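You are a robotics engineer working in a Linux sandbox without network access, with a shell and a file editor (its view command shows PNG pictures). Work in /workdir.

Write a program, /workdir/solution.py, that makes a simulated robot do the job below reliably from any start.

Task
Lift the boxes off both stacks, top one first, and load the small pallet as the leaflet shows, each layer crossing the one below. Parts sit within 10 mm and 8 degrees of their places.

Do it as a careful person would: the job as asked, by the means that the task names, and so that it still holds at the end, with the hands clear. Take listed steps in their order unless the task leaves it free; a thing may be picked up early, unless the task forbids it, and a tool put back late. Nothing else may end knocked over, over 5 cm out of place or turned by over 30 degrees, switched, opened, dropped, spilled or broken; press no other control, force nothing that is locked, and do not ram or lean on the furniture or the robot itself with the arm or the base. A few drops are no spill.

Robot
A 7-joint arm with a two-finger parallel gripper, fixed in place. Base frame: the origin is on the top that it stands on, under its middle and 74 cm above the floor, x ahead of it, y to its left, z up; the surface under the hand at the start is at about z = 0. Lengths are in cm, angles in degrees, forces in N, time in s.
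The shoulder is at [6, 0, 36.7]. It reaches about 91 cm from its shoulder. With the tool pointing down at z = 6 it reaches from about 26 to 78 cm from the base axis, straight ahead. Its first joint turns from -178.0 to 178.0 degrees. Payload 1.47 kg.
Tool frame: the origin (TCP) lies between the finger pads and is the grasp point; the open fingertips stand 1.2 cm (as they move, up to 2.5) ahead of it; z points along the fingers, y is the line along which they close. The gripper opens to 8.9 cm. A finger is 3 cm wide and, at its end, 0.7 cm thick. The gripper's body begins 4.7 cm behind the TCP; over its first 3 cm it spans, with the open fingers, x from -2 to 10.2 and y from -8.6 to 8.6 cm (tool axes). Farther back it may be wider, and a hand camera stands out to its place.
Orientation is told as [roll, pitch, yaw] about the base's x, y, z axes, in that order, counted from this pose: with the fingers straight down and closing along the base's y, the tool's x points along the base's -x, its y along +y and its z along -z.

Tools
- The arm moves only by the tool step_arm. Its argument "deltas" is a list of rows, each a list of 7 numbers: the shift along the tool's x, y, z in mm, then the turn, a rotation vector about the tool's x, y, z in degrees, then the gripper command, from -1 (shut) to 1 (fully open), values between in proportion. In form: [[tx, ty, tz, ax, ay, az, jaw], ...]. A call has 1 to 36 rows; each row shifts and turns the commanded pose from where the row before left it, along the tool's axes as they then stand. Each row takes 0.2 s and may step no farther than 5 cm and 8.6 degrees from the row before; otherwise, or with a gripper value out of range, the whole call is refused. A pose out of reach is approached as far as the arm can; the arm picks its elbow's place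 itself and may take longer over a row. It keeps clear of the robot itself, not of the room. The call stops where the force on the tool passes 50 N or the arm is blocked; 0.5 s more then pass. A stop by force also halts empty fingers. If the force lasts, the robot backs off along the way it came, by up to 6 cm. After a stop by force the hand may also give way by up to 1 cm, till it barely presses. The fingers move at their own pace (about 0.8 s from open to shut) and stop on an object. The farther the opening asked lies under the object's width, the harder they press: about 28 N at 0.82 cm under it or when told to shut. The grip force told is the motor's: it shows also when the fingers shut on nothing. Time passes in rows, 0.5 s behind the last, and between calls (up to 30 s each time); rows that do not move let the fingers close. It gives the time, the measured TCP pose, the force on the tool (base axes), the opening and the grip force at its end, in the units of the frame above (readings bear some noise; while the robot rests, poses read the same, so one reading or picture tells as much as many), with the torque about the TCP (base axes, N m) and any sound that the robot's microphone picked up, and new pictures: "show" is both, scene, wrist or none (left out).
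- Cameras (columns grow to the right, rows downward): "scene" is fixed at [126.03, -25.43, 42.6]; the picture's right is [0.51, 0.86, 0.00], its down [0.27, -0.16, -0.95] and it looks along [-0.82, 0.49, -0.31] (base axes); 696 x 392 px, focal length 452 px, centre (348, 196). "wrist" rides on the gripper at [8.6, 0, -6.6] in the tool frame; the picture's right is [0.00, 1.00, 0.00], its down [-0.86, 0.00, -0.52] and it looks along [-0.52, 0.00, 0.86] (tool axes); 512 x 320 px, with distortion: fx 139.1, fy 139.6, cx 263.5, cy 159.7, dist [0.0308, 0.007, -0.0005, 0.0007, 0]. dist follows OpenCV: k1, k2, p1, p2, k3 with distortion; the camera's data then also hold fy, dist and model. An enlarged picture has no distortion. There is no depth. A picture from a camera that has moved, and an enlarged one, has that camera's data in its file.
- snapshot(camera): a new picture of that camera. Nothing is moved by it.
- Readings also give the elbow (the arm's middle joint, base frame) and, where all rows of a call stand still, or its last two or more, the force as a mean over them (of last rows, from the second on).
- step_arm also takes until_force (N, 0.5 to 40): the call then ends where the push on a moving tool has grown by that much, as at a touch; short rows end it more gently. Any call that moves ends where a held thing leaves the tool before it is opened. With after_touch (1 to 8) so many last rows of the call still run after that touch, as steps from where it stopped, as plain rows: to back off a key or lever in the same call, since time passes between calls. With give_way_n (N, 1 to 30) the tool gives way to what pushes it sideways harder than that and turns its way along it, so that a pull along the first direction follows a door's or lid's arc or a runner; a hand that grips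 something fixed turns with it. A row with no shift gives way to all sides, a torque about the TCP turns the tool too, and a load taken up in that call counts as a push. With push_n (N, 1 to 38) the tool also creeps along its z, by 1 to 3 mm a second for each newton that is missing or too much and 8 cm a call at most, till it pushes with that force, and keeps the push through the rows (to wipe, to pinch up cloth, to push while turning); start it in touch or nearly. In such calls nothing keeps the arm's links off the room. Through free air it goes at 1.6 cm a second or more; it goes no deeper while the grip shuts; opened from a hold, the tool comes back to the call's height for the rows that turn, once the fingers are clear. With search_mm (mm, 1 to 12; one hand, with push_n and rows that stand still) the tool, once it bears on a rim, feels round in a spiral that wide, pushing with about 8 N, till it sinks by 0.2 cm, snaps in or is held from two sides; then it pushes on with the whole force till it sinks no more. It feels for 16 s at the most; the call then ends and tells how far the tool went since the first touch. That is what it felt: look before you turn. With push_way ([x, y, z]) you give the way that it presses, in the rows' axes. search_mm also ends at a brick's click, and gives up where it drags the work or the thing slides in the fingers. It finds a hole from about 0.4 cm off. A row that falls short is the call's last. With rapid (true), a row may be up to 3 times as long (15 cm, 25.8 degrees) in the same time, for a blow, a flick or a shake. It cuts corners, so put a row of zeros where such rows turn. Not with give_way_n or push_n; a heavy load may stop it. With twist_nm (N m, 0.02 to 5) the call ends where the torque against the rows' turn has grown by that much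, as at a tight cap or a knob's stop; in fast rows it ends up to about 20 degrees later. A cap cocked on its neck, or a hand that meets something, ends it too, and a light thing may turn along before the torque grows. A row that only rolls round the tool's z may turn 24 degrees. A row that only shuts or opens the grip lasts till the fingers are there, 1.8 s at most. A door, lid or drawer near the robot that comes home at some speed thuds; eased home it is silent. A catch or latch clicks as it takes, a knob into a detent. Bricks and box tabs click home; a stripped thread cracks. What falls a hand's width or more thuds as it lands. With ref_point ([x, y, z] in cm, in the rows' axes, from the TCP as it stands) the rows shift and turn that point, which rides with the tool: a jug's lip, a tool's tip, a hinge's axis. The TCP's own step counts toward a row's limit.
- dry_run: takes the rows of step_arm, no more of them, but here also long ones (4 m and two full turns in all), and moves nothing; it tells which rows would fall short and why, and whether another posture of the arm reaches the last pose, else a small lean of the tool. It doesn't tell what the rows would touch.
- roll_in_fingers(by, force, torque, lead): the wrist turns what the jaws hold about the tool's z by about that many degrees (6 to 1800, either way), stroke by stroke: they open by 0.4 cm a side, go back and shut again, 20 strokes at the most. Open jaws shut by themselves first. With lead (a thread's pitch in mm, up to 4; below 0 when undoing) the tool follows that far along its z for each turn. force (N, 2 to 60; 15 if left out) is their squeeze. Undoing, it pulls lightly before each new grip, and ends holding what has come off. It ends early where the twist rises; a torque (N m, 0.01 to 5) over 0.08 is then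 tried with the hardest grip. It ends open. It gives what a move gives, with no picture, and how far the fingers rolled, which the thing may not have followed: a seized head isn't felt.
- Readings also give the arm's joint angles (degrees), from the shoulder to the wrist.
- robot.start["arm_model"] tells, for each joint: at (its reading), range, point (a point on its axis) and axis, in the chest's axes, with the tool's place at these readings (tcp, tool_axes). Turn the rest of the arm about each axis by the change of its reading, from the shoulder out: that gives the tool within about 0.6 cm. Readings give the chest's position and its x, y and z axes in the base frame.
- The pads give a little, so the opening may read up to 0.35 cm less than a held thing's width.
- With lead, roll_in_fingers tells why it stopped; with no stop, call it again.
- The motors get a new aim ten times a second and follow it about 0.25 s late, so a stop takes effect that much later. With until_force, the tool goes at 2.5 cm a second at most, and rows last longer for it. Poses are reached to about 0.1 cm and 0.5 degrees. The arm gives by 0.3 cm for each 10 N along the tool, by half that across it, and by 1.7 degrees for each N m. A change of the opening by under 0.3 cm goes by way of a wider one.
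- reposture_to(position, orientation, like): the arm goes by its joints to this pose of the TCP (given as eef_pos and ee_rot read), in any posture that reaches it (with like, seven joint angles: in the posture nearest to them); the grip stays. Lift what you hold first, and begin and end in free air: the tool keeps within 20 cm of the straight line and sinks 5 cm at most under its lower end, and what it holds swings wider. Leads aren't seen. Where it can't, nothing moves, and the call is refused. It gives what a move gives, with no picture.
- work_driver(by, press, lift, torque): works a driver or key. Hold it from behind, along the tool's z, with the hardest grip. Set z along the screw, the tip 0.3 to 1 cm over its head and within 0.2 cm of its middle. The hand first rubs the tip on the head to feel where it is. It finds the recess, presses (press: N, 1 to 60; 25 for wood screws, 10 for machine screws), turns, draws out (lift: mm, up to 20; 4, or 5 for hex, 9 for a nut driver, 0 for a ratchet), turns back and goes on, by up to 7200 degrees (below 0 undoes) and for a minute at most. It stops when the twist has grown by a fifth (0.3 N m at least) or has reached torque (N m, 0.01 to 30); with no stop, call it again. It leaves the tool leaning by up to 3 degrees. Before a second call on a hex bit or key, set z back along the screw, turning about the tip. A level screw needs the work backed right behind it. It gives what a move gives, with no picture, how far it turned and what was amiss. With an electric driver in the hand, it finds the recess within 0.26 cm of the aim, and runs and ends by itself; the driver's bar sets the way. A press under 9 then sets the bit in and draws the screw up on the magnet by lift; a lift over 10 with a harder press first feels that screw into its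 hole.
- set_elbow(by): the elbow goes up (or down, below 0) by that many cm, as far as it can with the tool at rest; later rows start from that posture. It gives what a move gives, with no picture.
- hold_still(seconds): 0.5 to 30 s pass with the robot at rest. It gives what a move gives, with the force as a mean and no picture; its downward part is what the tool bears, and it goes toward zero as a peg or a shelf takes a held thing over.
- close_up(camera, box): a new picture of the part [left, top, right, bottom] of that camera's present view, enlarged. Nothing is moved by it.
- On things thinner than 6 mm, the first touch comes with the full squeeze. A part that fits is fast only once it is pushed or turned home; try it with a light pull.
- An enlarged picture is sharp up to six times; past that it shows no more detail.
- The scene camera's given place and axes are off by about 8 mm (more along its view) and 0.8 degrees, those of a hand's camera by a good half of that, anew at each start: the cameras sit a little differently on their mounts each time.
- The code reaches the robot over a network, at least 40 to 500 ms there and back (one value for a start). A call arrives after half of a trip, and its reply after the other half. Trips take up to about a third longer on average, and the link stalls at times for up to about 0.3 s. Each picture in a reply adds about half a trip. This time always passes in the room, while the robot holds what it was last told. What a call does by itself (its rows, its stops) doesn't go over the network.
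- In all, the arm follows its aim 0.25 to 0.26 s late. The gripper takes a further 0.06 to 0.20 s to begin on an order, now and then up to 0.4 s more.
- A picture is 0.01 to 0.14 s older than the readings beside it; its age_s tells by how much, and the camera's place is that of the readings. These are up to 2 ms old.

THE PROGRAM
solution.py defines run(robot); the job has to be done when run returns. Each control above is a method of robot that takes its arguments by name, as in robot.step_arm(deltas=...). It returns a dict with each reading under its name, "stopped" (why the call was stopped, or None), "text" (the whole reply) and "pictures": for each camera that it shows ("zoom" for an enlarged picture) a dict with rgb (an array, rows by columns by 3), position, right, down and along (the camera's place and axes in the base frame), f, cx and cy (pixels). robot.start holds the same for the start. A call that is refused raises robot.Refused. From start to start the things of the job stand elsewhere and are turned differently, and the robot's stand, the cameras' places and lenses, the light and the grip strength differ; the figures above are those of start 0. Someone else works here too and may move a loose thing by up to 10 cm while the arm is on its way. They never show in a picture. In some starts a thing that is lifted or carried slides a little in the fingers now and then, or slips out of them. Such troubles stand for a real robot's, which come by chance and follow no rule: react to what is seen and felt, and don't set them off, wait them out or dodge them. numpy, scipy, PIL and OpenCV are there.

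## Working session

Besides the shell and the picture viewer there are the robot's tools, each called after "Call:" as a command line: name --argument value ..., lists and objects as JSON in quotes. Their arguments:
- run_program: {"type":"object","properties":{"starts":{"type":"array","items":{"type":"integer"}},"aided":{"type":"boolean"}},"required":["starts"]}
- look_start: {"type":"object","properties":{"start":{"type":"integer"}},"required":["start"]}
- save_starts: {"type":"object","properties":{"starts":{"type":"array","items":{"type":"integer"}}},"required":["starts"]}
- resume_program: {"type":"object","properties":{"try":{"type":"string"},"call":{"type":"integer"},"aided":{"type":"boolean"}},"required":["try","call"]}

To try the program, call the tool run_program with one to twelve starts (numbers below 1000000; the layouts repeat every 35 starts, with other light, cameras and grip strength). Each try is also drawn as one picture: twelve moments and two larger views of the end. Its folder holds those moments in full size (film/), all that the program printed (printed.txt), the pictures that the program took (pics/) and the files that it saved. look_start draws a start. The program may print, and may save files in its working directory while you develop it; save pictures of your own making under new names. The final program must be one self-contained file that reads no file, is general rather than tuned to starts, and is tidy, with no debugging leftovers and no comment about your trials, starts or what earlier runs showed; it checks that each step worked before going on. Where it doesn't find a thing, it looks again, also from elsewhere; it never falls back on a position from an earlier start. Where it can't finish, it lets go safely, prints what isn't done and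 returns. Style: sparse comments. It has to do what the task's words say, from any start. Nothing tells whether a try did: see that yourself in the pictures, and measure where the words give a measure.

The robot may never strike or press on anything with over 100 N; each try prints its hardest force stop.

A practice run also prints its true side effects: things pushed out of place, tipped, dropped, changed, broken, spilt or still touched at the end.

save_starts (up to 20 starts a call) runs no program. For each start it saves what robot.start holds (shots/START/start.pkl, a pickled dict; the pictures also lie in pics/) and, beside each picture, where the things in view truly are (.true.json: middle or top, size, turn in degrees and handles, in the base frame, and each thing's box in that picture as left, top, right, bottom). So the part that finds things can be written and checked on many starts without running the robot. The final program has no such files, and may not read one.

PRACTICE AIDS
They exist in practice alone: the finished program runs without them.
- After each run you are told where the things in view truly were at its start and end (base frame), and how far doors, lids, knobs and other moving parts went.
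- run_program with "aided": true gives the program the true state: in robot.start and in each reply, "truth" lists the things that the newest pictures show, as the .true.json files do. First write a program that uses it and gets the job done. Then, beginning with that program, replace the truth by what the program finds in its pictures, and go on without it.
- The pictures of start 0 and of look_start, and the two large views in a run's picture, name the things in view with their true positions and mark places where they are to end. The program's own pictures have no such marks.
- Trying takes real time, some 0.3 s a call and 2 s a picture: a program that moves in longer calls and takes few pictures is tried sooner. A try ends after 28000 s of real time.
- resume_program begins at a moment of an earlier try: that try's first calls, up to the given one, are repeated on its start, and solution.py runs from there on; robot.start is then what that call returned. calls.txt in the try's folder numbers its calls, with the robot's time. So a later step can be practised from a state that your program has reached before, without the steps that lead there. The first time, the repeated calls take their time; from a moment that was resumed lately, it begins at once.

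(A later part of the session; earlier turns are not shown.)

```bash
cd /workdir; cat dev/p1_geo.py dev/p2_arm.py
```

```text
"""Loads the small pallet as its leaflet shows: the wide box, then three crossed pinwheels.

Lengths are in cm, angles in degrees, poses are 4 x 4 matrices in the base frame.
"""
import collections
import contextlib
import functools
import itertools

import cv2
import numpy as np
from scipy import ndimage, optimize
from scipy.spatial.transform import Rotation

CARTON = (13.0, 5.6, 4.8)
SIZES = {'pallet': (20.0, 20.0, 3.1), 'leaflet': (42.0, 30.5, 0.4), 'wide': (19.0, 19.0, 5.0),
         'brown': CARTON, 'white': CARTON, 'green': CARTON}
LID, FLANK = (12.7, 5.5, 4.7), (18.7, 4.8, 5.0)   # a carton's top and the wide box's side, less their round edges
WEIGHTS = {'brown': 3.6, 'white': 2.3, 'green': 1.0}
LAYERS = {'brown': -1, 'white': 1, 'green': -1}   # from the bottom up, with the way that each pinwheel turns
ORDER = ['wide', *LAYERS]
GAP = 0.5                                         # between the cartons of a layer
OPEN, RELEASE = 8.9, 8.0                          # openings: the widest, and the one that lets a carton go
FAR = 79                                          # from the shoulder; beyond it the arm has to lie low
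SHOULDER = np.array([6.0, 0.0, 36.7])
DOWN = np.diag([-1.0, 1.0, -1.0, 1.0])


class Trouble(Exception):
    """A step did not work out."""


# ---------------------------------------------------------------- geometry

def shift(x=0.0, y=0.0, z=0.0):
    pose = np.eye(4)
    pose[:3, 3] = x, y, z
    return pose


def turn(axis, angle):
    i, j = {'x': (1, 2), 'y': (2, 0), 'z': (0, 1)}[axis]
    c, s = np.cos(np.radians(angle)), np.sin(np.radians(angle))
    pose = np.eye(4)
    pose[[i, i, j, j], [i, j, i, j]] = c, -s, s, c
    return pose


def nudge(six):
    """Poses from shifts and rotation vectors."""
    pose = np.tile(np.eye(4), (*six.shape[:-1], 1, 1))
    pose[..., :3, 3], pose[..., :3, :3] = six[..., :3], Rotation.from_rotvec(six[..., 3:], degrees=True).as_matrix()
    return pose


inv = np.linalg.inv
# The turns that bring each side of a box up: top, bottom, flanks, ends.
SIDES = np.array([turn('x', angle) for angle in (0, 180, 90, -90)] + [turn('y', angle) for angle in (90, -90)])


def apply(pose, points):
    return points @ np.swapaxes(pose[..., :3, :3], -1, -2) + pose[..., None, :3, 3]


def yaw_of(pose):
    return np.degrees(np.arctan2(pose[1, 0], pose[0, 0]))


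def tilt_of(pose):
    return np.degrees(np.arccos(np.clip(pose[2, 2], -1, 1)))


def bearing(point):
    return np.degrees(np.arctan2(point[1] - SHOULDER[1], point[0] - SHOULDER[0]))


def wrap(angle, period=360):
    return (angle + period / 2) % period - period / 2


def either_way(*values):
    return [0] + [sign * value for value in values for sign in (1, -1)]


def around(point, angle, reach):
    """The spot on the table that lies so far from the shoulder, so many degrees aside of the point."""
    return (shift(SHOULDER[0]) @ turn('z', bearing(point) + angle) @ shift(reach))[:3, 3]


def radius(points):
    return np.linalg.norm((points - SHOULDER)[..., :2], axis=-1)


def raised(pose, height):
    """The pose, lifted to that height if it lies lower."""
    return shift(z=max(0.0, height - pose[2, 3])) @ pose


def difference(a, b):
    """Shift (base axes) and rotation vector (axes of a) from poses a to poses b."""
    spin = Rotation.from_matrix(np.swapaxes(a[..., :3, :3], -1, -2) @ b[..., :3, :3])
    return b[..., :3, 3] - a[..., :3, 3], spin.as_rotvec(degrees=True)


def steps_needed(a, b, step, swing):
    way, spin = difference(a, b)
    return max(np.linalg.norm(way, axis=-1).max() / step, np.linalg.norm(spin, axis=-1).max() / swing)


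def between(a, b, share):
    way, spin = difference(a, b)
    pose = a.copy()
    pose[..., :3, 3] += way * share
    pose[..., :3, :3] = a[..., :3, :3] @ Rotation.from_rotvec(spin * share, degrees=True).as_matrix()
    return pose


def line(*stops, count=5):
    return np.array([between(a, b, share) for a, b in zip(stops, stops[1:]) for share in np.linspace(0, 1, count)])


def plane(xs, ys, height):
    x, y = np.meshgrid(xs, ys)
    return np.stack([x, y, np.full(x.shape, float(height))], -1)


GROUND = plane(np.arange(-130, 130), np.arange(-130, 130), 0)


class Block:
    def __init__(self, kind, pose, size=None, end_seen=0):
        self.kind, self.pose, self.end_seen = kind, pose, end_seen
        self.half = np.array(SIZES[kind] if size is None else size) / 2
        self.balked = []   # the slants at which the hand met something on its way to this box

    @property
    def centre(self):
        return self.pose[:3, 3]

    @property
    def top(self):
        return self.centre[2] + np.abs(self.pose[2, :3]) @ self.half

    @property
    def tumbled(self):
        return tilt_of(self.pose) > 35

    def distance(self, points):
        out = np.abs((points - self.centre) @ self.pose[:3, :3]) - self.half
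        return np.linalg.norm(np.maximum(out, 0), axis=-1) + np.minimum(out.max(-1), 0)

    def hides(self, eye, points):
        """Which of the points have this block between them and the eye."""
        start = (eye - self.centre) @ self.pose[:3, :3]
        rays = (points - eye) @ self.pose[:3, :3] + 1e-9
        a, b = (-self.half - start) / rays, (self.half - start) / rays
        return np.maximum(np.minimum(a, b).max(-1), 0) < np.minimum(np.maximum(a, b).min(-1), 0.99)

    def skin(self, counts=(5, 3, 2)):
        grid = itertools.product(*(np.linspace(-1, 1, n) for n in counts))
        return np.array(list(grid)) * self.half


# ---------------------------------------------------------------- the robot's shape

STAND = [Block('plate', shift(0.2, 3.8, 5), (29.4, 35.2, 10)),
         Block('post', shift(-10, 16, 50), (8, 8, 100))]
TRUNK = Block('trunk', shift(6, 0, 27), (13, 13, 34))


def tip_ahead(opening):
    """How far the fingertips stand ahead of the TCP; they swing on 5.5 cm links."""
    return np.sqrt(5.5 ** 2 - (opening / 2 - 0.9) ** 2) - 3.0


def hand_spheres(opening):
    """Rows of x, y, z and radius in the tool frame."""
    h, t, shut = opening / 2, tip_ahead(opening), OPEN - opening
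    finger = [(1.15, h + .33, t - .33, .33), (1.15, h + .33, t - 1.8, .33), (1.15, h + .33, t - 3.3, .33),
              (.55, h + .65, t - 1.4, .62), (.55, h + .65, t - 2.9, .62), (.7, h + .7, t - 4.3, .8),
              (.4, h + 2.5, t - 6.1, 1.0), (.2, 7.85 - .36 * shut, -6.5 + .42 * shut, .8)]
    fingers = [(sx * x, sy * y, z, r) for x, y, z, r in finger for sx in (-1, 1) for sy in (-1, 1)]
    body = [(0, y, -6.6, 2.2) for y in (-4.2, 0, 4.2)] + [(x, y, -10.3, 2.9) for x in (-1.1, 1.1) for y in (-3, 3)]
    camera = [(9.2, 0, -7.6, 2.4), (6, 0, -10.5, 1.5)]
    wrist = [(0, -4.6, -14.8, 2.8), (0, 0, -15, 4.8), (0, 0, -19, 5.2), (0, 0, -23, 5), (0, 0, -27, 5)]
    ridge = [(-4, y, -9.6, 1.2) for y in (-2, 0, 2)]
    return np.array(fingers + body + camera + ridge + wrist)


PADS, BEHIND_PADS, HOUSING = slice(24), slice(24, None), slice(32, None)   # parts of those rows
CAMERA = np.array([[8.6, 0, -6.6]])


class Room:
    """What the arm has to keep clear of: the things of the job, and all that stays where it is."""

    def __init__(self):
        self.things, self.fixtures = [], list(STAND)
        self.table = Block('table', np.eye(4), (400, 400, 400))
        self.bare = np.zeros(GROUND.shape[:2], bool)   # where its top has been seen

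    def of_kind(self, kind):
        return [thing for thing in self.things if thing.kind == kind]

    def blocks(self, *but):
        return self.fixtures + [thing for thing in self.things if thing not in but]

    def after(self, box):
        """The boxes of later layers."""
        return [thing for thing in self.things if thing.kind in ORDER[ORDER.index(box.kind) + 1:]]

    def beneath(self, box):
        return [thing for thing in self.after(box) if box.distance(np.append(thing.centre[:2], box.centre[2])) < 0]

    def covered(self, thing):
        above = apply(thing.pose, thing.skin((5, 3, 1)) * (0.8, 0.7, 0) + (0, 0, thing.half[2] + 1.5))
        return not thing.tumbled and (self.distance(above, [thing]) < 0).any()

    def open_places(self, box):
        """A few places, well within the table, with room for this carton and for the hand; the best first."""
        free, inside = ndimage.distance_transform_edt(ndimage.binary_dilation(self.bare)), -self.table.distance(GROUND)
        fit = (free > 8) & (inside > 10) & (np.abs(radius(GROUND) - 54) < 18)
        spots, safe = GROUND[fit] + (0, 0, 2.4), np.minimum(free[fit], 12) + np.minimum(inside[fit], 28) / 2
        below, above = (np.min([block.distance(spots + (0, 0, z)) for block in self.blocks(box)], 0) for z in (0, 18))
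        roomy = np.minimum(below, 14) + np.minimum(above, 24) / 2
        order = np.argsort(box.distance(spots) / 15 + np.abs(radius(spots) - 54) / 8 - roomy - safe)
        spots, places = spots[order][below[order] > 8.5], []
        while len(spots) and len(places) < 6:
            places.append(shift(*spots[0]) @ turn('z', bearing(spots[0])))
            spots = spots[np.linalg.norm(spots - spots[0], axis=1) > 8]
        return places

    def skyline(self):
        return max([10.0] + [thing.top for thing in self.things])

    def distance(self, points, but=()):
        gap = points[..., 2].copy()
        for block in self.blocks(*but):
            near = np.linalg.norm(points - block.centre, axis=-1) < np.linalg.norm(block.half) + 12
            gap[near] = np.minimum(gap[near], block.distance(points[near]))
        return gap

    def clearance(self, poses, spheres, but=()):
        """The least gap for each pose of the spheres."""
        points = apply(poses, spheres[..., :3])
        return (np.minimum(self.distance(points, but), TRUNK.distance(points)) - spheres[..., 3]).min(-1)


class Kinematics:
    """The arm's model; every method works on many postures at once."""
    REACH, WRIST_OFFSET, WRIST_BEHIND = 64.88, 7.6, 24.7

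    def __init__(self, start):
        model, chest = start['arm_model'], np.array([0, 0, SHOULDER[2]])
        self.at, self.limits = np.array(model['at']), np.array(model['range'])
        self.points = np.array(model['point']) + chest
        self.axes = np.array(model['axis']) / np.linalg.norm(model['axis'], axis=1)[:, None]
        self.tool = shift(*(model['tcp'] + chest))
        self.tool[:3, :3] = Rotation.from_matrix(np.transpose(model['tool_axes'])).as_matrix()

    def forward(self, q):
        chain, points, axes = np.tile(np.eye(4), (len(q), 1, 1)), [], []
        for point, axis, angle in zip(self.points, self.axes, np.radians(q - self.at).T):
            points.append(chain[:, :3, :3] @ point + chain[:, :3, 3])
            axes.append(chain[:, :3, :3] @ axis)
            k, angle = np.cross(np.eye(3), axis), angle[:, None, None]
            chain[:, :3, :3] = chain[:, :3, :3] @ (np.eye(3) + np.sin(angle) * k + (1 - np.cos(angle)) * k @ k)
            chain[:, :3, 3] = points[-1] - chain[:, :3, :3] @ point
        return chain @ self.tool, np.stack(points, 1), np.stack(axes, 1)

    def approach(self, q, goal, rounds, like=None):
        """Least-motion steps toward the goal, as the arm itself takes them. Gives postures and misses."""
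        for _ in range(rounds):
            tool, points, axes = self.forward(q)
            way, spin = difference(tool, goal)
            error = np.hstack([way / 30, np.radians(np.einsum('nij,nj->ni', tool[:, :3, :3], spin))])
            cols = np.concatenate([np.cross(axes, tool[:, None, :3, 3] - points) / 30, axes], 2)
            rows = cols.transpose(0, 2, 1)
            drift = np.zeros_like(q) if like is None else 0.2 * np.radians(like - q)
            wanted = error[..., None] - rows @ drift[..., None]
            step = np.degrees(drift + (cols @ np.linalg.solve(rows @ cols + 3e-4 * np.eye(6), wanted))[..., 0])
            q = q + step / np.maximum(1, np.abs(step).max(1, keepdims=True) / 20)
            q = np.clip(q, self.limits[:, 0], self.limits[:, 1])
        return q, 30 * np.linalg.norm(error, axis=1)

    def solve(self, goals, seeds):
        q, _ = self.approach(seeds, goals, 30, like=seeds)
        return self.approach(q, goals, 12)

    def follow(self, q, stops):
        """Postures along straight moves through stops (candidates x stops x 4 x 4), and the worst miss."""
        trail, worst, here = [q], np.zeros(len(q)), self.forward(q)[0]
        for stop in np.swapaxes(stops, 0, 1):
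            count = int(steps_needed(here, stop, 3, 8)) + 1
            for i in range(count):
                q, miss = self.approach(q, between(here, stop, (i + 1) / count), 4)
                trail.append(q)
                worst = np.maximum(worst, miss)
            here = stop
        return np.stack(trail, 1), worst

    def spare_reach(self, goals):
        """By how much the outstretched arm would overshoot these poses."""
        local = apply(inv(goals), SHOULDER[None])[..., 0, :]
        across = np.hypot(local[..., 0], local[..., 1]) - self.WRIST_OFFSET
        return self.REACH - np.hypot(across, local[..., 2] + self.WRIST_BEHIND)

    def ease(self, trail, room, spheres=None, but=()):
        """The least room, in cm, that the links have along each trail; 5 degrees from a stop count as 1."""
        q = trail.reshape(-1, 7)
        tool, points, axes = self.forward(q)
        elbow, wrist = points[:, 3], points[:, 4]
        upper = np.stack([SHOULDER + (elbow - SHOULDER) * s for s in (0.35, 0.7, 1)], 1)
        fore = np.stack([wrist - axes[:, 4] * back for back in (0, 7, 14, 21, 28)], 1)
        bulge = fore[:, :3] - 4.5 * axes[:, None, 5]
        hand = hand_spheres(OPEN)[HOUSING][:9]
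        hand_points = apply(tool, hand[:, :3])
        to_links = np.linalg.norm(hand_points[:, :, None] - np.hstack([upper, fore[:, 1:]])[:, None], axis=-1)
        gaps = [room.distance(upper).min(1) - 7, room.distance(fore).min(1) - 4.8, room.distance(bulge).min(1) - 4,
                TRUNK.distance(fore[:, :3]).min(1) - 5, (to_links.min(2) - hand[:, 3]).min(1) - 5.5,
                np.minimum(q - self.limits[:, 0], self.limits[:, 1] - q).min(1) / 5 - 1]
        if spheres is not None:
            gaps.append(room.clearance(tool, spheres, but))
        return np.min(gaps, axis=0).reshape(trail.shape[:2]).min(1)


# ---------------------------------------------------------------- moving

class Arm:
    def __init__(self, robot, room):
        self.robot, self.room = robot, room
        self.model = Kinematics(robot.start)
        self.reading = robot.start
        self.aim, self.jaw = self.pose, OPEN

    @property
    def pose(self):
        pose = shift(*self.reading['eef_pos'])
        pose[:3, :3] = Rotation.from_euler('xyz', self.reading['ee_rot'], degrees=True).as_matrix()
        return pose @ DOWN

    @property
    def joints(self):
        return np.array([self.reading['joint angles']], float)

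    @property
    def opening(self):
        return self.reading['opening']

    def rows(self, poses, jaws):
        rows = []
        for here, there, jaw in zip([self.aim] + poses, poses, jaws):
            way, spin = difference(here, there)
            rows.append([float(v) for v in (*(10 * way @ here[:3, :3]), *spin, 2 * jaw / OPEN - 1)])
        return rows

    def play(self, poses, jaws=None, **options):
        """One row for each pose. Tells whether all of them ran."""
        jaws = [self.jaw] * len(poses) if jaws is None else jaws
        for i in range(0, len(poses), 36):
            part, openings = poses[i:i + 36], jaws[i:i + 36]
            self.reading = self.robot.step_arm(deltas=self.rows(part, openings), **options)
            self.aim, self.jaw = part[-1], openings[-1]
            if self.reading['stopped'] or steps_needed(self.pose, self.aim, 1, 3) > 1:
                self.aim = self.pose
                return False
        return True

    def spaced(self, stops, step):
        """Poses through the stops, at most a step apart, that start and end gently."""
        stops = [self.aim, *stops]
        marks = np.cumsum([0] + [steps_needed(a, b, step, min(7, 3 * step)) + 1e-6 for a, b in zip(stops, stops[1:])])
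        poses = []
        for a, b, begin, end in zip(stops, stops[1:], marks, marks[1:]):
            ticks = [begin]
            while ticks[-1] < end:
                ticks.append(ticks[-1] + min(1, 0.35 + 0.5 * min(ticks[-1], marks[-1] - ticks[-1])))
            poses += [between(a, b, (tick - begin) / (ticks[-1] - begin)) for tick in ticks[1:]]
        return poses

    def move(self, *stops, step=3.5, **options):
        return self.play(self.spaced(stops, step), **options)

    def go(self, *stops, **options):
        if not self.move(*stops, **options):
            raise Trouble(f"a move ended short ({self.reading['stopped'] or 'out of reach'})")

    def settle(self, goal):
        """Takes out what is left between the goal and the measured pose."""
        if 1 < steps_needed(self.pose, goal, 0.12, 0.5) < 6:
            self.play([goal @ inv(self.pose) @ self.aim] * 2)

    def grip(self, opening):
        self.play([self.aim], [opening])

    def holds(self, width):
        return self.jaw == 0 and width - 0.6 < self.opening < width + 2.2

    def at_height(self, pose, height):
        """The pose lifted to that height, and drawn in or out as far as the arm's reach asks."""
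        pose, outward = raised(pose, height), turn('z', bearing(pose[:3, 3]))[:3, 0]
        for _ in range(15):
            spare = self.model.spare_reach(pose)
            pose = shift(*(outward * (int(spare > 44) - int(spare < 1)))) @ pose
        return pose

    def seeds(self, goal, sideways=False):
        """First guesses of the posture, elbow up."""
        heading = bearing(apply(goal, np.array([[0, 0, -self.model.WRIST_BEHIND]]))[0])
        wrists = itertools.product((-100, 0, 100), (-90, 90)) if sideways else [(0, wrap(heading - yaw_of(goal)))]
        return np.array([[heading - j3 / 2, 15, j3, 105, j5, 70, j7] for j5, j7 in wrists for j3 in (0, -50, 50)])

    def options(self, routes, sideways=False):
        """Ways for the arm to follow the routes: which route each is for, and its trail of postures."""
        seeds = [self.seeds(route[0], sideways) for route in routes]
        which = np.repeat(np.arange(len(routes)), len(seeds[0]))
        routes = np.array(routes)[which]
        q, miss = self.model.solve(routes[:, 0], np.vstack(seeds))
        fits = miss < 0.1
        if not fits.any():
            return which[:0], np.zeros((0, 1, 7))
        trail, miss = self.model.follow(q[fits], routes[fits])
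        return which[fits][miss < 0.15], trail[miss < 0.15]

    def way_is_clear(self, spheres, *postures):
        """Out of a tight spot, and into one, the gaps may be as small as they are there."""
        trail = np.vstack([np.linspace(a, b, 25) for a, b in zip(postures, postures[1:])])
        gaps = self.model.ease(trail[:, None], self.room, spheres)
        gone = np.cumsum(np.abs(np.diff(trail, axis=0, prepend=trail[:1])).max(1))
        allowed = np.minimum(gaps[0] + gone / 20, gaps[-1] + (gone[-1] - gone) / 20) - 0.5
        return (gaps > np.minimum(1, allowed)).all()

    def swing(self, q, depth=2):
        """Goes by the joints to that posture, in stages if the way is bowed. Tells whether the arm got there."""
        poses = self.model.forward(np.linspace(self.joints[0], q, 9))[0]
        goal, way = poses[-1], poses[:, :3, 3]
        bow = way - np.linspace(way[0], way[-1], 9)
        if depth == 0 or (bow[:, 2].min() > -4 and np.linalg.norm(bow, axis=1).max() < 18):
            angles = Rotation.from_matrix((goal @ DOWN)[:3, :3]).as_euler('xyz', degrees=True)
            with contextlib.suppress(self.robot.Refused):
                self.reading = self.robot.reposture_to(position=way[-1].tolist(), orientation=angles.tolist(),
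                                                       like=q.tolist())
                self.aim = self.pose if self.reading['stopped'] else goal
                if self.reading['stopped']:
                    raise Trouble(f"a change of posture ended short ({self.reading['stopped']})")
                return True
        return depth > 0 and self.swing((self.joints[0] + q) / 2, depth - 1) and self.swing(q, depth - 1)

    def travel(self, q):
        """Takes the empty hand over everything to that posture. Tells whether there was a clear way."""
        goal, hand = self.model.forward(q[None])[0][0], hand_spheres(OPEN)
        for lift, detour, extra in itertools.product((True, False), (False, True), (4, 10, 18, 26)):
            height, here = self.room.skyline() + extra, self.joints[0]
            if lift:
                here = self.model.approach(self.joints, self.at_height(self.aim, height)[None], 15)[0][0]
            there = self.model.approach(q[None], self.at_height(goal, height)[None], 15)[0][0]
            aloft = (here + there) / 2 * (1, 0, 0, 0, 0, 0, 1) + (0, -5, 0, 85, 0, 60, 0)
            stages = [aloft, there] if detour else [there]
            if (self.way_is_clear(hand[BEHIND_PADS], self.joints[0], here, *stages, q)
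                    and self.way_is_clear(hand + (0, 0, 0, 2.5), here, *stages)):
                if lift and self.aim[2, 3] < height - 0.5 and not self.move(self.at_height(self.aim, height)):
                    continue
                return all(map(self.swing, stages)) and (steps_needed(self.aim, goal, 0.3, 1) < 1 or self.move(goal))
        return False
```

```bash
cd /workdir; cat dev/p3_view.py
```

```text
# ---------------------------------------------------------------- pictures

# Logarithms of red and of blue over green, and how far they spread.
TINTS = {'table': (-0.30, 0.19, 0.085), 'pallet': (0.07, -0.17, 0.11), 'wide': (0.07, -0.31, 0.11),
         'leaflet': (0.0, -0.05, 0.11), 'brown': (0.23, -0.40, 0.13), 'white': (0.0, -0.03, 0.11),
         'green': (-0.57, -0.35, 0.22)}
ANY = np.eye(6)   # the ways in which a thing may be off
FLAT, HELD = ANY[[0, 1, 5]], ANY[[0, 2, 4, 1]]


def tint_of(colours):
    logs = np.log(colours + 4)
    return logs[..., ::2] - logs[..., 1:2]


def mean_of_seen(values, unseen):
    return (np.nansum(values, 0) + 0.01 * unseen) / (np.isfinite(values).sum(0) + 0.01)


def rim(block, spacing=1.0):
    """Points along the edges of the upper face: their outward normals, their tangents and the side they are on.

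    Where an end face is turned to the camera, its two flanks stand in for the faint edge above it.
    """
    def along(half):
        return np.linspace(0.6 - half, half - 0.6, int(2 * half / spacing) + 1)

    a, b, c = block.half
    boards = [(x, 1.6) for x in np.linspace(-8.4, 8.4, 5)] if block.kind == 'pallet' else [(0, a)]
    rows = []
    for (middle, half), sign in itertools.product(boards, (-1, 1)):
        rows += [(middle + x, sign * b, c, 0, sign, 0, 1, 0, 0, sign + 2) for x in along(half)]
        if sign == block.end_seen:
            rows += [(sign * a, y * b, z, 0, y, 0, 0, 0, 1, sign + 1) for z in along(c)[1:] for y in (-1, 1)]
        else:
            rows += [(middle + sign * half, y, c, sign, 0, 0, 0, 1, 0, sign + 1) for y in along(b)]
    return np.split(np.array(rows), (3, 6, 9), axis=1)


def frame_of(block):
    """Points along all twelve edges, each with the normals of the two faces that meet there."""
    rows, axes = [], [np.roll(np.eye(3), i, 0) for i in range(3)]
    for (along, first, second), a, b in itertools.product(axes, (-1, 1), (-1, 1)):
        shares = np.linspace(-1, 1, 2 * int(along @ block.half / 1.2) + 3)[1::2]
        rows += [((share * along + a * first + b * second) * block.half, a * first, b * second) for share in shares]
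    return np.swapaxes(rows, 0, 1)


def contrast(a, b):
    return np.linalg.norm(a - b, axis=-1) / (np.linalg.norm(a, axis=-1) + 20)


class Camera:
    """What is learnt about the hand's camera: how it sits on its mount, and its colour cast."""

    def __init__(self):
        self.mount, self.cast = np.eye(4), np.zeros(2)

    def balance(self, image):
        """Takes the cast from the blue table top."""
        tints = tint_of(image[image[..., 2] > 50])
        blue = tints[tints[:, 1] - tints[:, 0] > 0.28]
        if len(blue) > 2000:
            self.cast = np.median(blue, 0) - TINTS['table'][:2]

    def likeness(self, colours, kind):
        """Near white, colours may be washed out."""
        *tint, spread = TINTS[kind]
        seen, glare = tint_of(colours) - self.cast, np.clip(colours.max(-1, keepdims=True) / 40 - 4.4, 0, 1)
        off = np.min([np.linalg.norm(seen * (1 + boost * glare) - tint, axis=-1) for boost in (0, 0.4, 0.9)], 0)
        lit = np.clip(colours[..., 1] / (40 if kind in ('white', 'leaflet') else 15) - 1, 0, 1)
        return lit / (1 + (off / spread) ** 4 / 4)


class View:
    """A picture of the hand's camera. What the hand hides, or what lies outside, is not a number."""

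    def __init__(self, picture, camera, tool, opening):
        self.camera, self.f = camera, picture['f']
        self.image = cv2.GaussianBlur(np.asarray(picture['rgb'], np.float32), (0, 0), 0.6)
        self.middle = np.array([picture['cx'], picture['cy']])
        self.nominal = shift(*picture['position'])
        self.nominal[:3, :3] = np.transpose([picture[axis] for axis in ('right', 'down', 'along')])
        hand = [(shift(0, 0, -9), (4.6, 14, 9))]
        for side in (-1, 1) if opening > 7.5 else ():
            hand += [(shift(0, side * (opening / 2 + 0.7), tip_ahead(opening) - 2.5), (3.4, 1.8, 5.6)),
                     (shift(0, side * (opening / 2 + 2.6), -4.6), (3, 4.4, 5))]
        for pose, size in hand:
            self.image[Block('hand', inv(self.pose) @ tool @ pose, size).hides(np.zeros(3), self.rays)] = np.nan

    @property
    def rays(self):
        return plane(*(np.arange(n) - c for n, c in zip(self.image.shape[1::-1], self.middle)), self.f)

    @property
    def pose(self):
        return self.nominal @ self.camera.mount

    def pixels(self, points):
        local = (points - self.pose[:3, 3]) @ self.pose[:3, :3]
        return self.f * local[..., :2] / np.maximum(local[..., 2:], 1e-3) + self.middle

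    def sample(self, image, points):
        pixels = np.clip(self.pixels(points), -9, 9999).astype(np.float32)
        return cv2.remap(image, pixels, None, cv2.INTER_LINEAR, borderValue=(np.nan,) * 3)

    def colours(self, points):
        return self.sample(self.image, points)

    def hidden(self, points, blocks):
        return np.any([block.hides(self.pose[:3, 3], points) for block in [TRUNK, *blocks]], 0)

    def likeness(self, points, kind, blocks):
        return np.where(self.hidden(points, blocks), np.nan, self.camera.likeness(self.colours(points), kind))

    def blueness(self, points, blocks):
        """Only the table is blue, and it stays so in the shade."""
        tints = tint_of(self.colours(points)) - self.camera.cast
        return np.where(self.hidden(points, blocks), np.nan, tints[..., 1])

    def rim(self, block, poses, spacing):
        """The wide box is plain all over: of a side that is turned to the camera, the lower edge shows best."""
        points, normals, tangents, _ = rim(block, spacing)
        if block.kind == 'wide' and block.half[0] == block.half[1]:
            shown = ((apply(inv(poses), self.pose[None, :3, 3]) - points) * normals).sum(-1, keepdims=True) > 0
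            points = points - shown * block.half * (0, 0, 2)
        return points, normals, tangents

    def marks(self, block, poses, margin, spacing=1.0):
        """For each pose and each point of the rim: is the right colour inside and another outside?"""
        points, normals, _ = self.rim(block, poses, spacing)
        inner, outer = (self.colours(apply(poses, points + way * margin * normals)) for way in (-1, 1))
        return self.camera.likeness(inner, block.kind) * np.minimum(contrast(inner, outer) / 0.16, 1)

    def clues(self, kind, others):
        """How much each pixel speaks for a plain face of such a box, and how much for a printed one.

        Its colour counts for less where a known thing may show the same; print is all that is new on the table.
        """
        far = apply(self.pose, self.rays)
        alike = [block for block in others if block.kind == 'leaflet'
                 or np.linalg.norm(np.subtract(TINTS.get(block.kind, 9), TINTS[kind])) < 0.2]
        plain = self.camera.likeness(self.image, kind) * (1 - 0.45 * self.hidden(far, alike))
        return np.dstack([plain, np.maximum(plain, 0.8 * (self.blueness(far, others) < 0.05))]).astype(np.float32)

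    def outline(self, block, poses, margin, others, clues):
        """How well the block's outline shows at each of the poses."""
        points, first, second = frame_of(block)
        rays = apply(inv(poses), self.pose[None, :3, 3]) - points
        first_shows, second_shows = ((rays * normal).sum(-1) > 0 for normal in (first, second))
        deep, inner, outer = (apply(poses, points + out * (first + second)) for out in (-1.2, -margin, margin))
        plain, printed = np.moveaxis(self.sample(clues, deep) + self.sample(clues, inner), -1, 0) / 2
        marks = np.where(np.where(first_shows, first[:, 2], second[:, 2]), plain, printed)
        marks *= np.minimum(contrast(self.colours(inner), self.colours(outer)) / 0.25, 1)
        marks[np.isnan(marks) | (margin < 0.4 and self.hidden(outer, others))] = 0.45
        return np.average(marks, 1, (first_shows != second_shows) + 1e-9)

    def printing(self, box, others):
        """What speaks for a carton lying this way up: plain lids, and sides with letters and a band at the foot."""
        merit = 0
        for side in SIDES:
            face = Block(box.kind, box.pose @ inv(side), np.abs(side[:3, :3]) @ box.half * 2)
            xs, ys = (np.arange(0.2 - half, half, 0.2) for half in face.half[:2])
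            points = apply(face.pose, plane(xs, ys, face.half[2]))
            ray = self.pose[:3, 3] - points.mean((0, 1))
            colours = np.where(self.hidden(points, others)[..., None], np.nan, self.colours(points))
            weight = np.clip(ray @ face.pose[:3, 2] / np.linalg.norm(ray) - 0.25, 0, 0.4) * np.isfinite(colours).mean()
            if weight < 0.05:
                continue
            foreign = contrast(np.nanmedian(colours, (0, 1)), colours)
            grain = mean_of_seen(contrast(colours[5:-5, 5:-7], colours[5:-5, 7:-5]).ravel(), 0.045)
            heights = (points - box.centre) @ box.pose[:3, 2]
            foot, head = (mean_of_seen(foreign[np.abs(heights - z) < 0.25], 0) for z in (-1.75, 1.75))
            merit += weight * (np.tanh(grain / 0.03 - 1.5) * (1 - 2 * abs(side[2, 2])) + np.tanh((foot - head) / 0.15))
        return merit

    def edges(self, block, reach, others):
        """Where the rim is seen: its points, their pixels, and the weighted directions across it."""
        points, normals, tangents = self.rim(block, block.pose, 0.5)
        steps = np.arange(-reach - 0.3, reach + 0.31, 0.04)
        across = apply(block.pose, points[:, None] + steps[:, None] * normals[:, None])
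        colours = self.colours(across)
        seen = np.isfinite(colours[..., 0]).cumprod(1).sum(1)
        usable = (seen > len(steps) / 2 + 3) & ~self.hidden(across[:, 0], others)
        last_seen = np.minimum(np.arange(len(steps)), seen[:, None] - 1)
        colours = np.nan_to_num(np.take_along_axis(colours, last_seen[..., None], 1))
        own = colours[:, :5].mean(1, keepdims=True)
        slope = np.linalg.norm(ndimage.gaussian_filter1d(colours, 1.5, axis=1, order=1, mode='nearest'), axis=-1)
        slope /= np.linalg.norm(own, axis=-1) + 20
        foreign = np.linalg.norm(colours - own, axis=-1) / (np.linalg.norm(colours, axis=-1) + 20)
        passed = np.pad(np.maximum.accumulate(foreign, 1), ((0, 0), (5, 0)))[:, :-5]
        peaks = (slope == ndimage.maximum_filter1d(slope, 5, axis=1)) & (np.abs(steps) < reach)
        merit = peaks * np.sqrt(slope) * np.exp(-passed / 0.15 - (steps / reach) ** 2 / 2)
        best, like = (np.arange(len(points)), merit.argmax(1)), self.camera.likeness(own[:, 0], block.kind)
        weights = usable * peaks[best] * np.minimum(slope[best] / 0.012, 1) * like
        along = self.pixels(apply(block.pose, points + 0.1 * tangents)) - self.pixels(apply(block.pose, points))
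        along /= np.linalg.norm(along, axis=1, keepdims=True) + 1e-9
        keep = weights > 0.1
        return points[keep], self.pixels(across[best])[keep], (along[:, ::-1] * (1, -1) * weights[:, None])[keep]


def match(block, poses, views, margin, spacing=1.0):
    """How well the block's upper face shows at each of the poses."""
    marks = mean_of_seen([view.marks(block, poses, margin, spacing) for view in views], 0.3)
    by_side = np.array([marks[:, rim(block, spacing)[3][:, 0] == side].mean(1) for side in range(4)])
    return (2 * marks.mean(1) + by_side.mean(0) + by_side.min(0)) / 4


def support(block, views, others):
    """The share of its rim that shows where it should; what no view can see counts half."""
    points = apply(block.pose, rim(block)[0])
    marks = np.array([np.where(view.hidden(points, others), np.nan, view.marks(block, block.pose[None], 0.3)[0])
                      for view in views])
    return mean_of_seen(marks, 0.5).mean()


def adjust(blocks, seen, ways=FLAT, camera=None):
    """Moves the blocks, and the camera on its mount if one is given, till their rims lie on the edges seen."""
    poses, mount = [block.pose for block in blocks], camera and camera.mount

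    def misses(change):
        for block, pose, own in zip(blocks, poses, change.reshape(-1, len(ways))):
            block.pose = pose @ nudge(own @ ways)
        if camera:
            camera.mount = mount @ nudge(change[-6:])
        return np.concatenate([((view.pixels(apply(block.pose, points)) - pixels) * square).sum(1)
                               for view, block, points, pixels, square in seen] + [0.3 * change])

    pixels_per_cm = np.mean([view.f / np.linalg.norm(view.pose[:3, 3] - block.centre) for view, block, *_ in seen])
    start = np.zeros(len(ways) * len(blocks) + 6 * bool(camera))
    misses(optimize.least_squares(misses, start, loss='cauchy', f_scale=max(0.1 * pixels_per_cm, 0.5), max_nfev=25).x)


def refine(block, views, others, ways):
    for reach in (0.5, 0.35, 0.3):
        adjust([block], [(view, block, *view.edges(block, reach, others)) for view in views], ways)
    return support(block, views, others)


def locate(block, views, others, spans=(1.5, 1.5, 8), ways=FLAT):
    """Looks for the block about its pose and moves it there. Tells how well it shows."""
    tries = np.array(list(itertools.product(*(np.linspace(-span, span, 11) for span in spans))))
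    scores = match(block, block.pose @ nudge(tries @ ways[:3]), views, 0.3, block.half[1] / 4)
    near = (np.abs(tries - tries[scores.argmax()]) <= 0.5 * np.array(spans)).all(1)
    block.pose = block.pose @ nudge(np.average(tries, 0, near * np.exp((scores - scores.max()) / 0.02)) @ ways[:3])
    return refine(block, views, others, ways)


def best_of(fits):
    return max(fits, key=lambda fit: fit[0])


def scan(shape, views, others, allowed):
    """Things like the shape, at its height and slant but anywhere on the table, each with how well it shows."""
    step = 1.5 if shape.kind == 'leaflet' else 0.5
    face = apply(shape.pose, shape.half[None] * (0, 0, 1))[0]
    grid = plane(np.arange(-45, 100, step), np.arange(-90, 90, step), face[2])
    share = mean_of_seen([view.likeness(grid, shape.kind, others) for view in views], 0.3)
    share = ndimage.uniform_filter(share, int(1.3 * shape.half[1] / step))
    spots, share = grid[allowed(grid)], share[allowed(grid)]
    spots = spots[share > np.clip(share.max(initial=0) - 0.3, 0.4, 0.55)]
    if not len(spots):
        return []
    poses, upright = nudge(np.pad(spots, ((0, 0), (0, 3)))), shift(*-face) @ shape.pose
    turns = [turn('z', yaw) @ upright for yaw in range(0, 360 if tilt_of(upright) > 1 else 180, 4)]
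    scores = np.array([match(shape, poses @ turned, views, 0.9 * step, shape.half[1] / 2.5) for turned in turns])
    best, found = scores.max(0), []
    while best.max() > 0.45 and len(found) < 6:
        i = best.argmax()
        block = Block(shape.kind, poses[i] @ turns[scores[:, i].argmax()], 2 * shape.half)
        best[block.distance(spots) < 0.1 + 2 * step] = 0
        ways = np.array([np.kron(np.eye(2), upright[:3, :3].T) @ way for way in FLAT])
        found.append((locate(block, views, others, (2 * step, 2 * step, 4), ways), block))
    return sorted(found, key=lambda entry: -entry[0])


def hunt(box, views, room, point, span):
    """Looks about the point for a box that may lie any way up. Gives how well it shows, and its likeliest pose."""
    def merit(poses, margin):
        gap = room.distance(apply(poses, frame_of(box)[0]), [box]).min(1)
        sunk = np.maximum(0, 2 - room.distance(apply(poses, box.skin((3, 1, 1)) * (0.6, 0, 0)), [box]).min(1))
        slant = np.sqrt(np.abs(1 - np.square(poses[:, 2, :3]).max(1)))
        return (np.mean([view.outline(box, poses, margin, others, clues[view]) for view in views], 0)
                - 0.04 * np.minimum(np.abs(gap), 3) - 0.1 * sunk - 0.3 * np.minimum(slant, 0.15))

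    def climb(poses, margin):
        for spread in np.repeat((1, 0.6, 0.3), 3):
            steps = random.normal(size=(40, 6)) * (0.5, 0.5, 0.5, 8, 4, 4) * margin * spread
            steps[0] = 0
            tries = np.array(poses)[:, None] @ nudge(steps)
            merits = merit(tries.reshape(-1, 4, 4), margin).reshape(len(poses), -1)
            poses = tries[np.arange(len(poses)), merits.argmax(1)]
        return sorted(zip(merits.max(1), poses), key=lambda fit: -fit[0])

    def right_way_up(block):
        return 0.02 * block.pose[2, 2] + 0.2 * np.mean([view.printing(block, others) for view in views])

    random, others, steps = np.random.default_rng(len(views)), room.blocks(box), np.arange(-span, span + 1)
    grid = np.array([plane(point[0] + steps, point[1] + steps, z) for z in np.arange(2.5, room.skyline() + 8)])
    clues = {view: view.clues(box.kind, others) for view in views}
    share = mean_of_seen([[np.where(view.hidden(layer, others), np.nan, view.sample(clues[view], layer)[..., 0])
                           for layer in grid] for view in views], 0.3)
    share = ndimage.uniform_filter(share, 3) * (room.distance(grid, [box]) > 1.6) * (room.table.distance(grid) < 0)
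    if share.max() < 0.35:
        return 0, box
    count, chance = 500 * span + 5000, share.ravel() ** 8
    spots = random.choice(grid.reshape(-1, 3), count, p=chance / chance.sum())
    leans = random.normal(size=(count, 6)) * (0.3, 0.3, 0.3, 25, 20, 0) * random.integers(2, size=(count, 1))
    headings = np.outer(random.uniform(0, 360, count), (0, 0, 1))
    poses = nudge(np.hstack([spots, headings])) @ nudge(leans) @ random.choice(SIDES, count)
    fits = climb(poses[np.argsort(-merit(poses, 1.1))[:60]], 1.0)
    fits = climb([pose @ turn('x', roll) for _, pose in fits[:6] for roll in range(0, 90, 15)], 0.5)
    fits = climb([pose @ turn('x', roll) for _, pose in fits[:3] for roll in (0, 90)], 0.3)
    return max(((score, Block(box.kind, pose @ side)) for score, pose in fits for side in SIDES[:2]),
               key=lambda fit: fit[0] + right_way_up(fit[1]))
```

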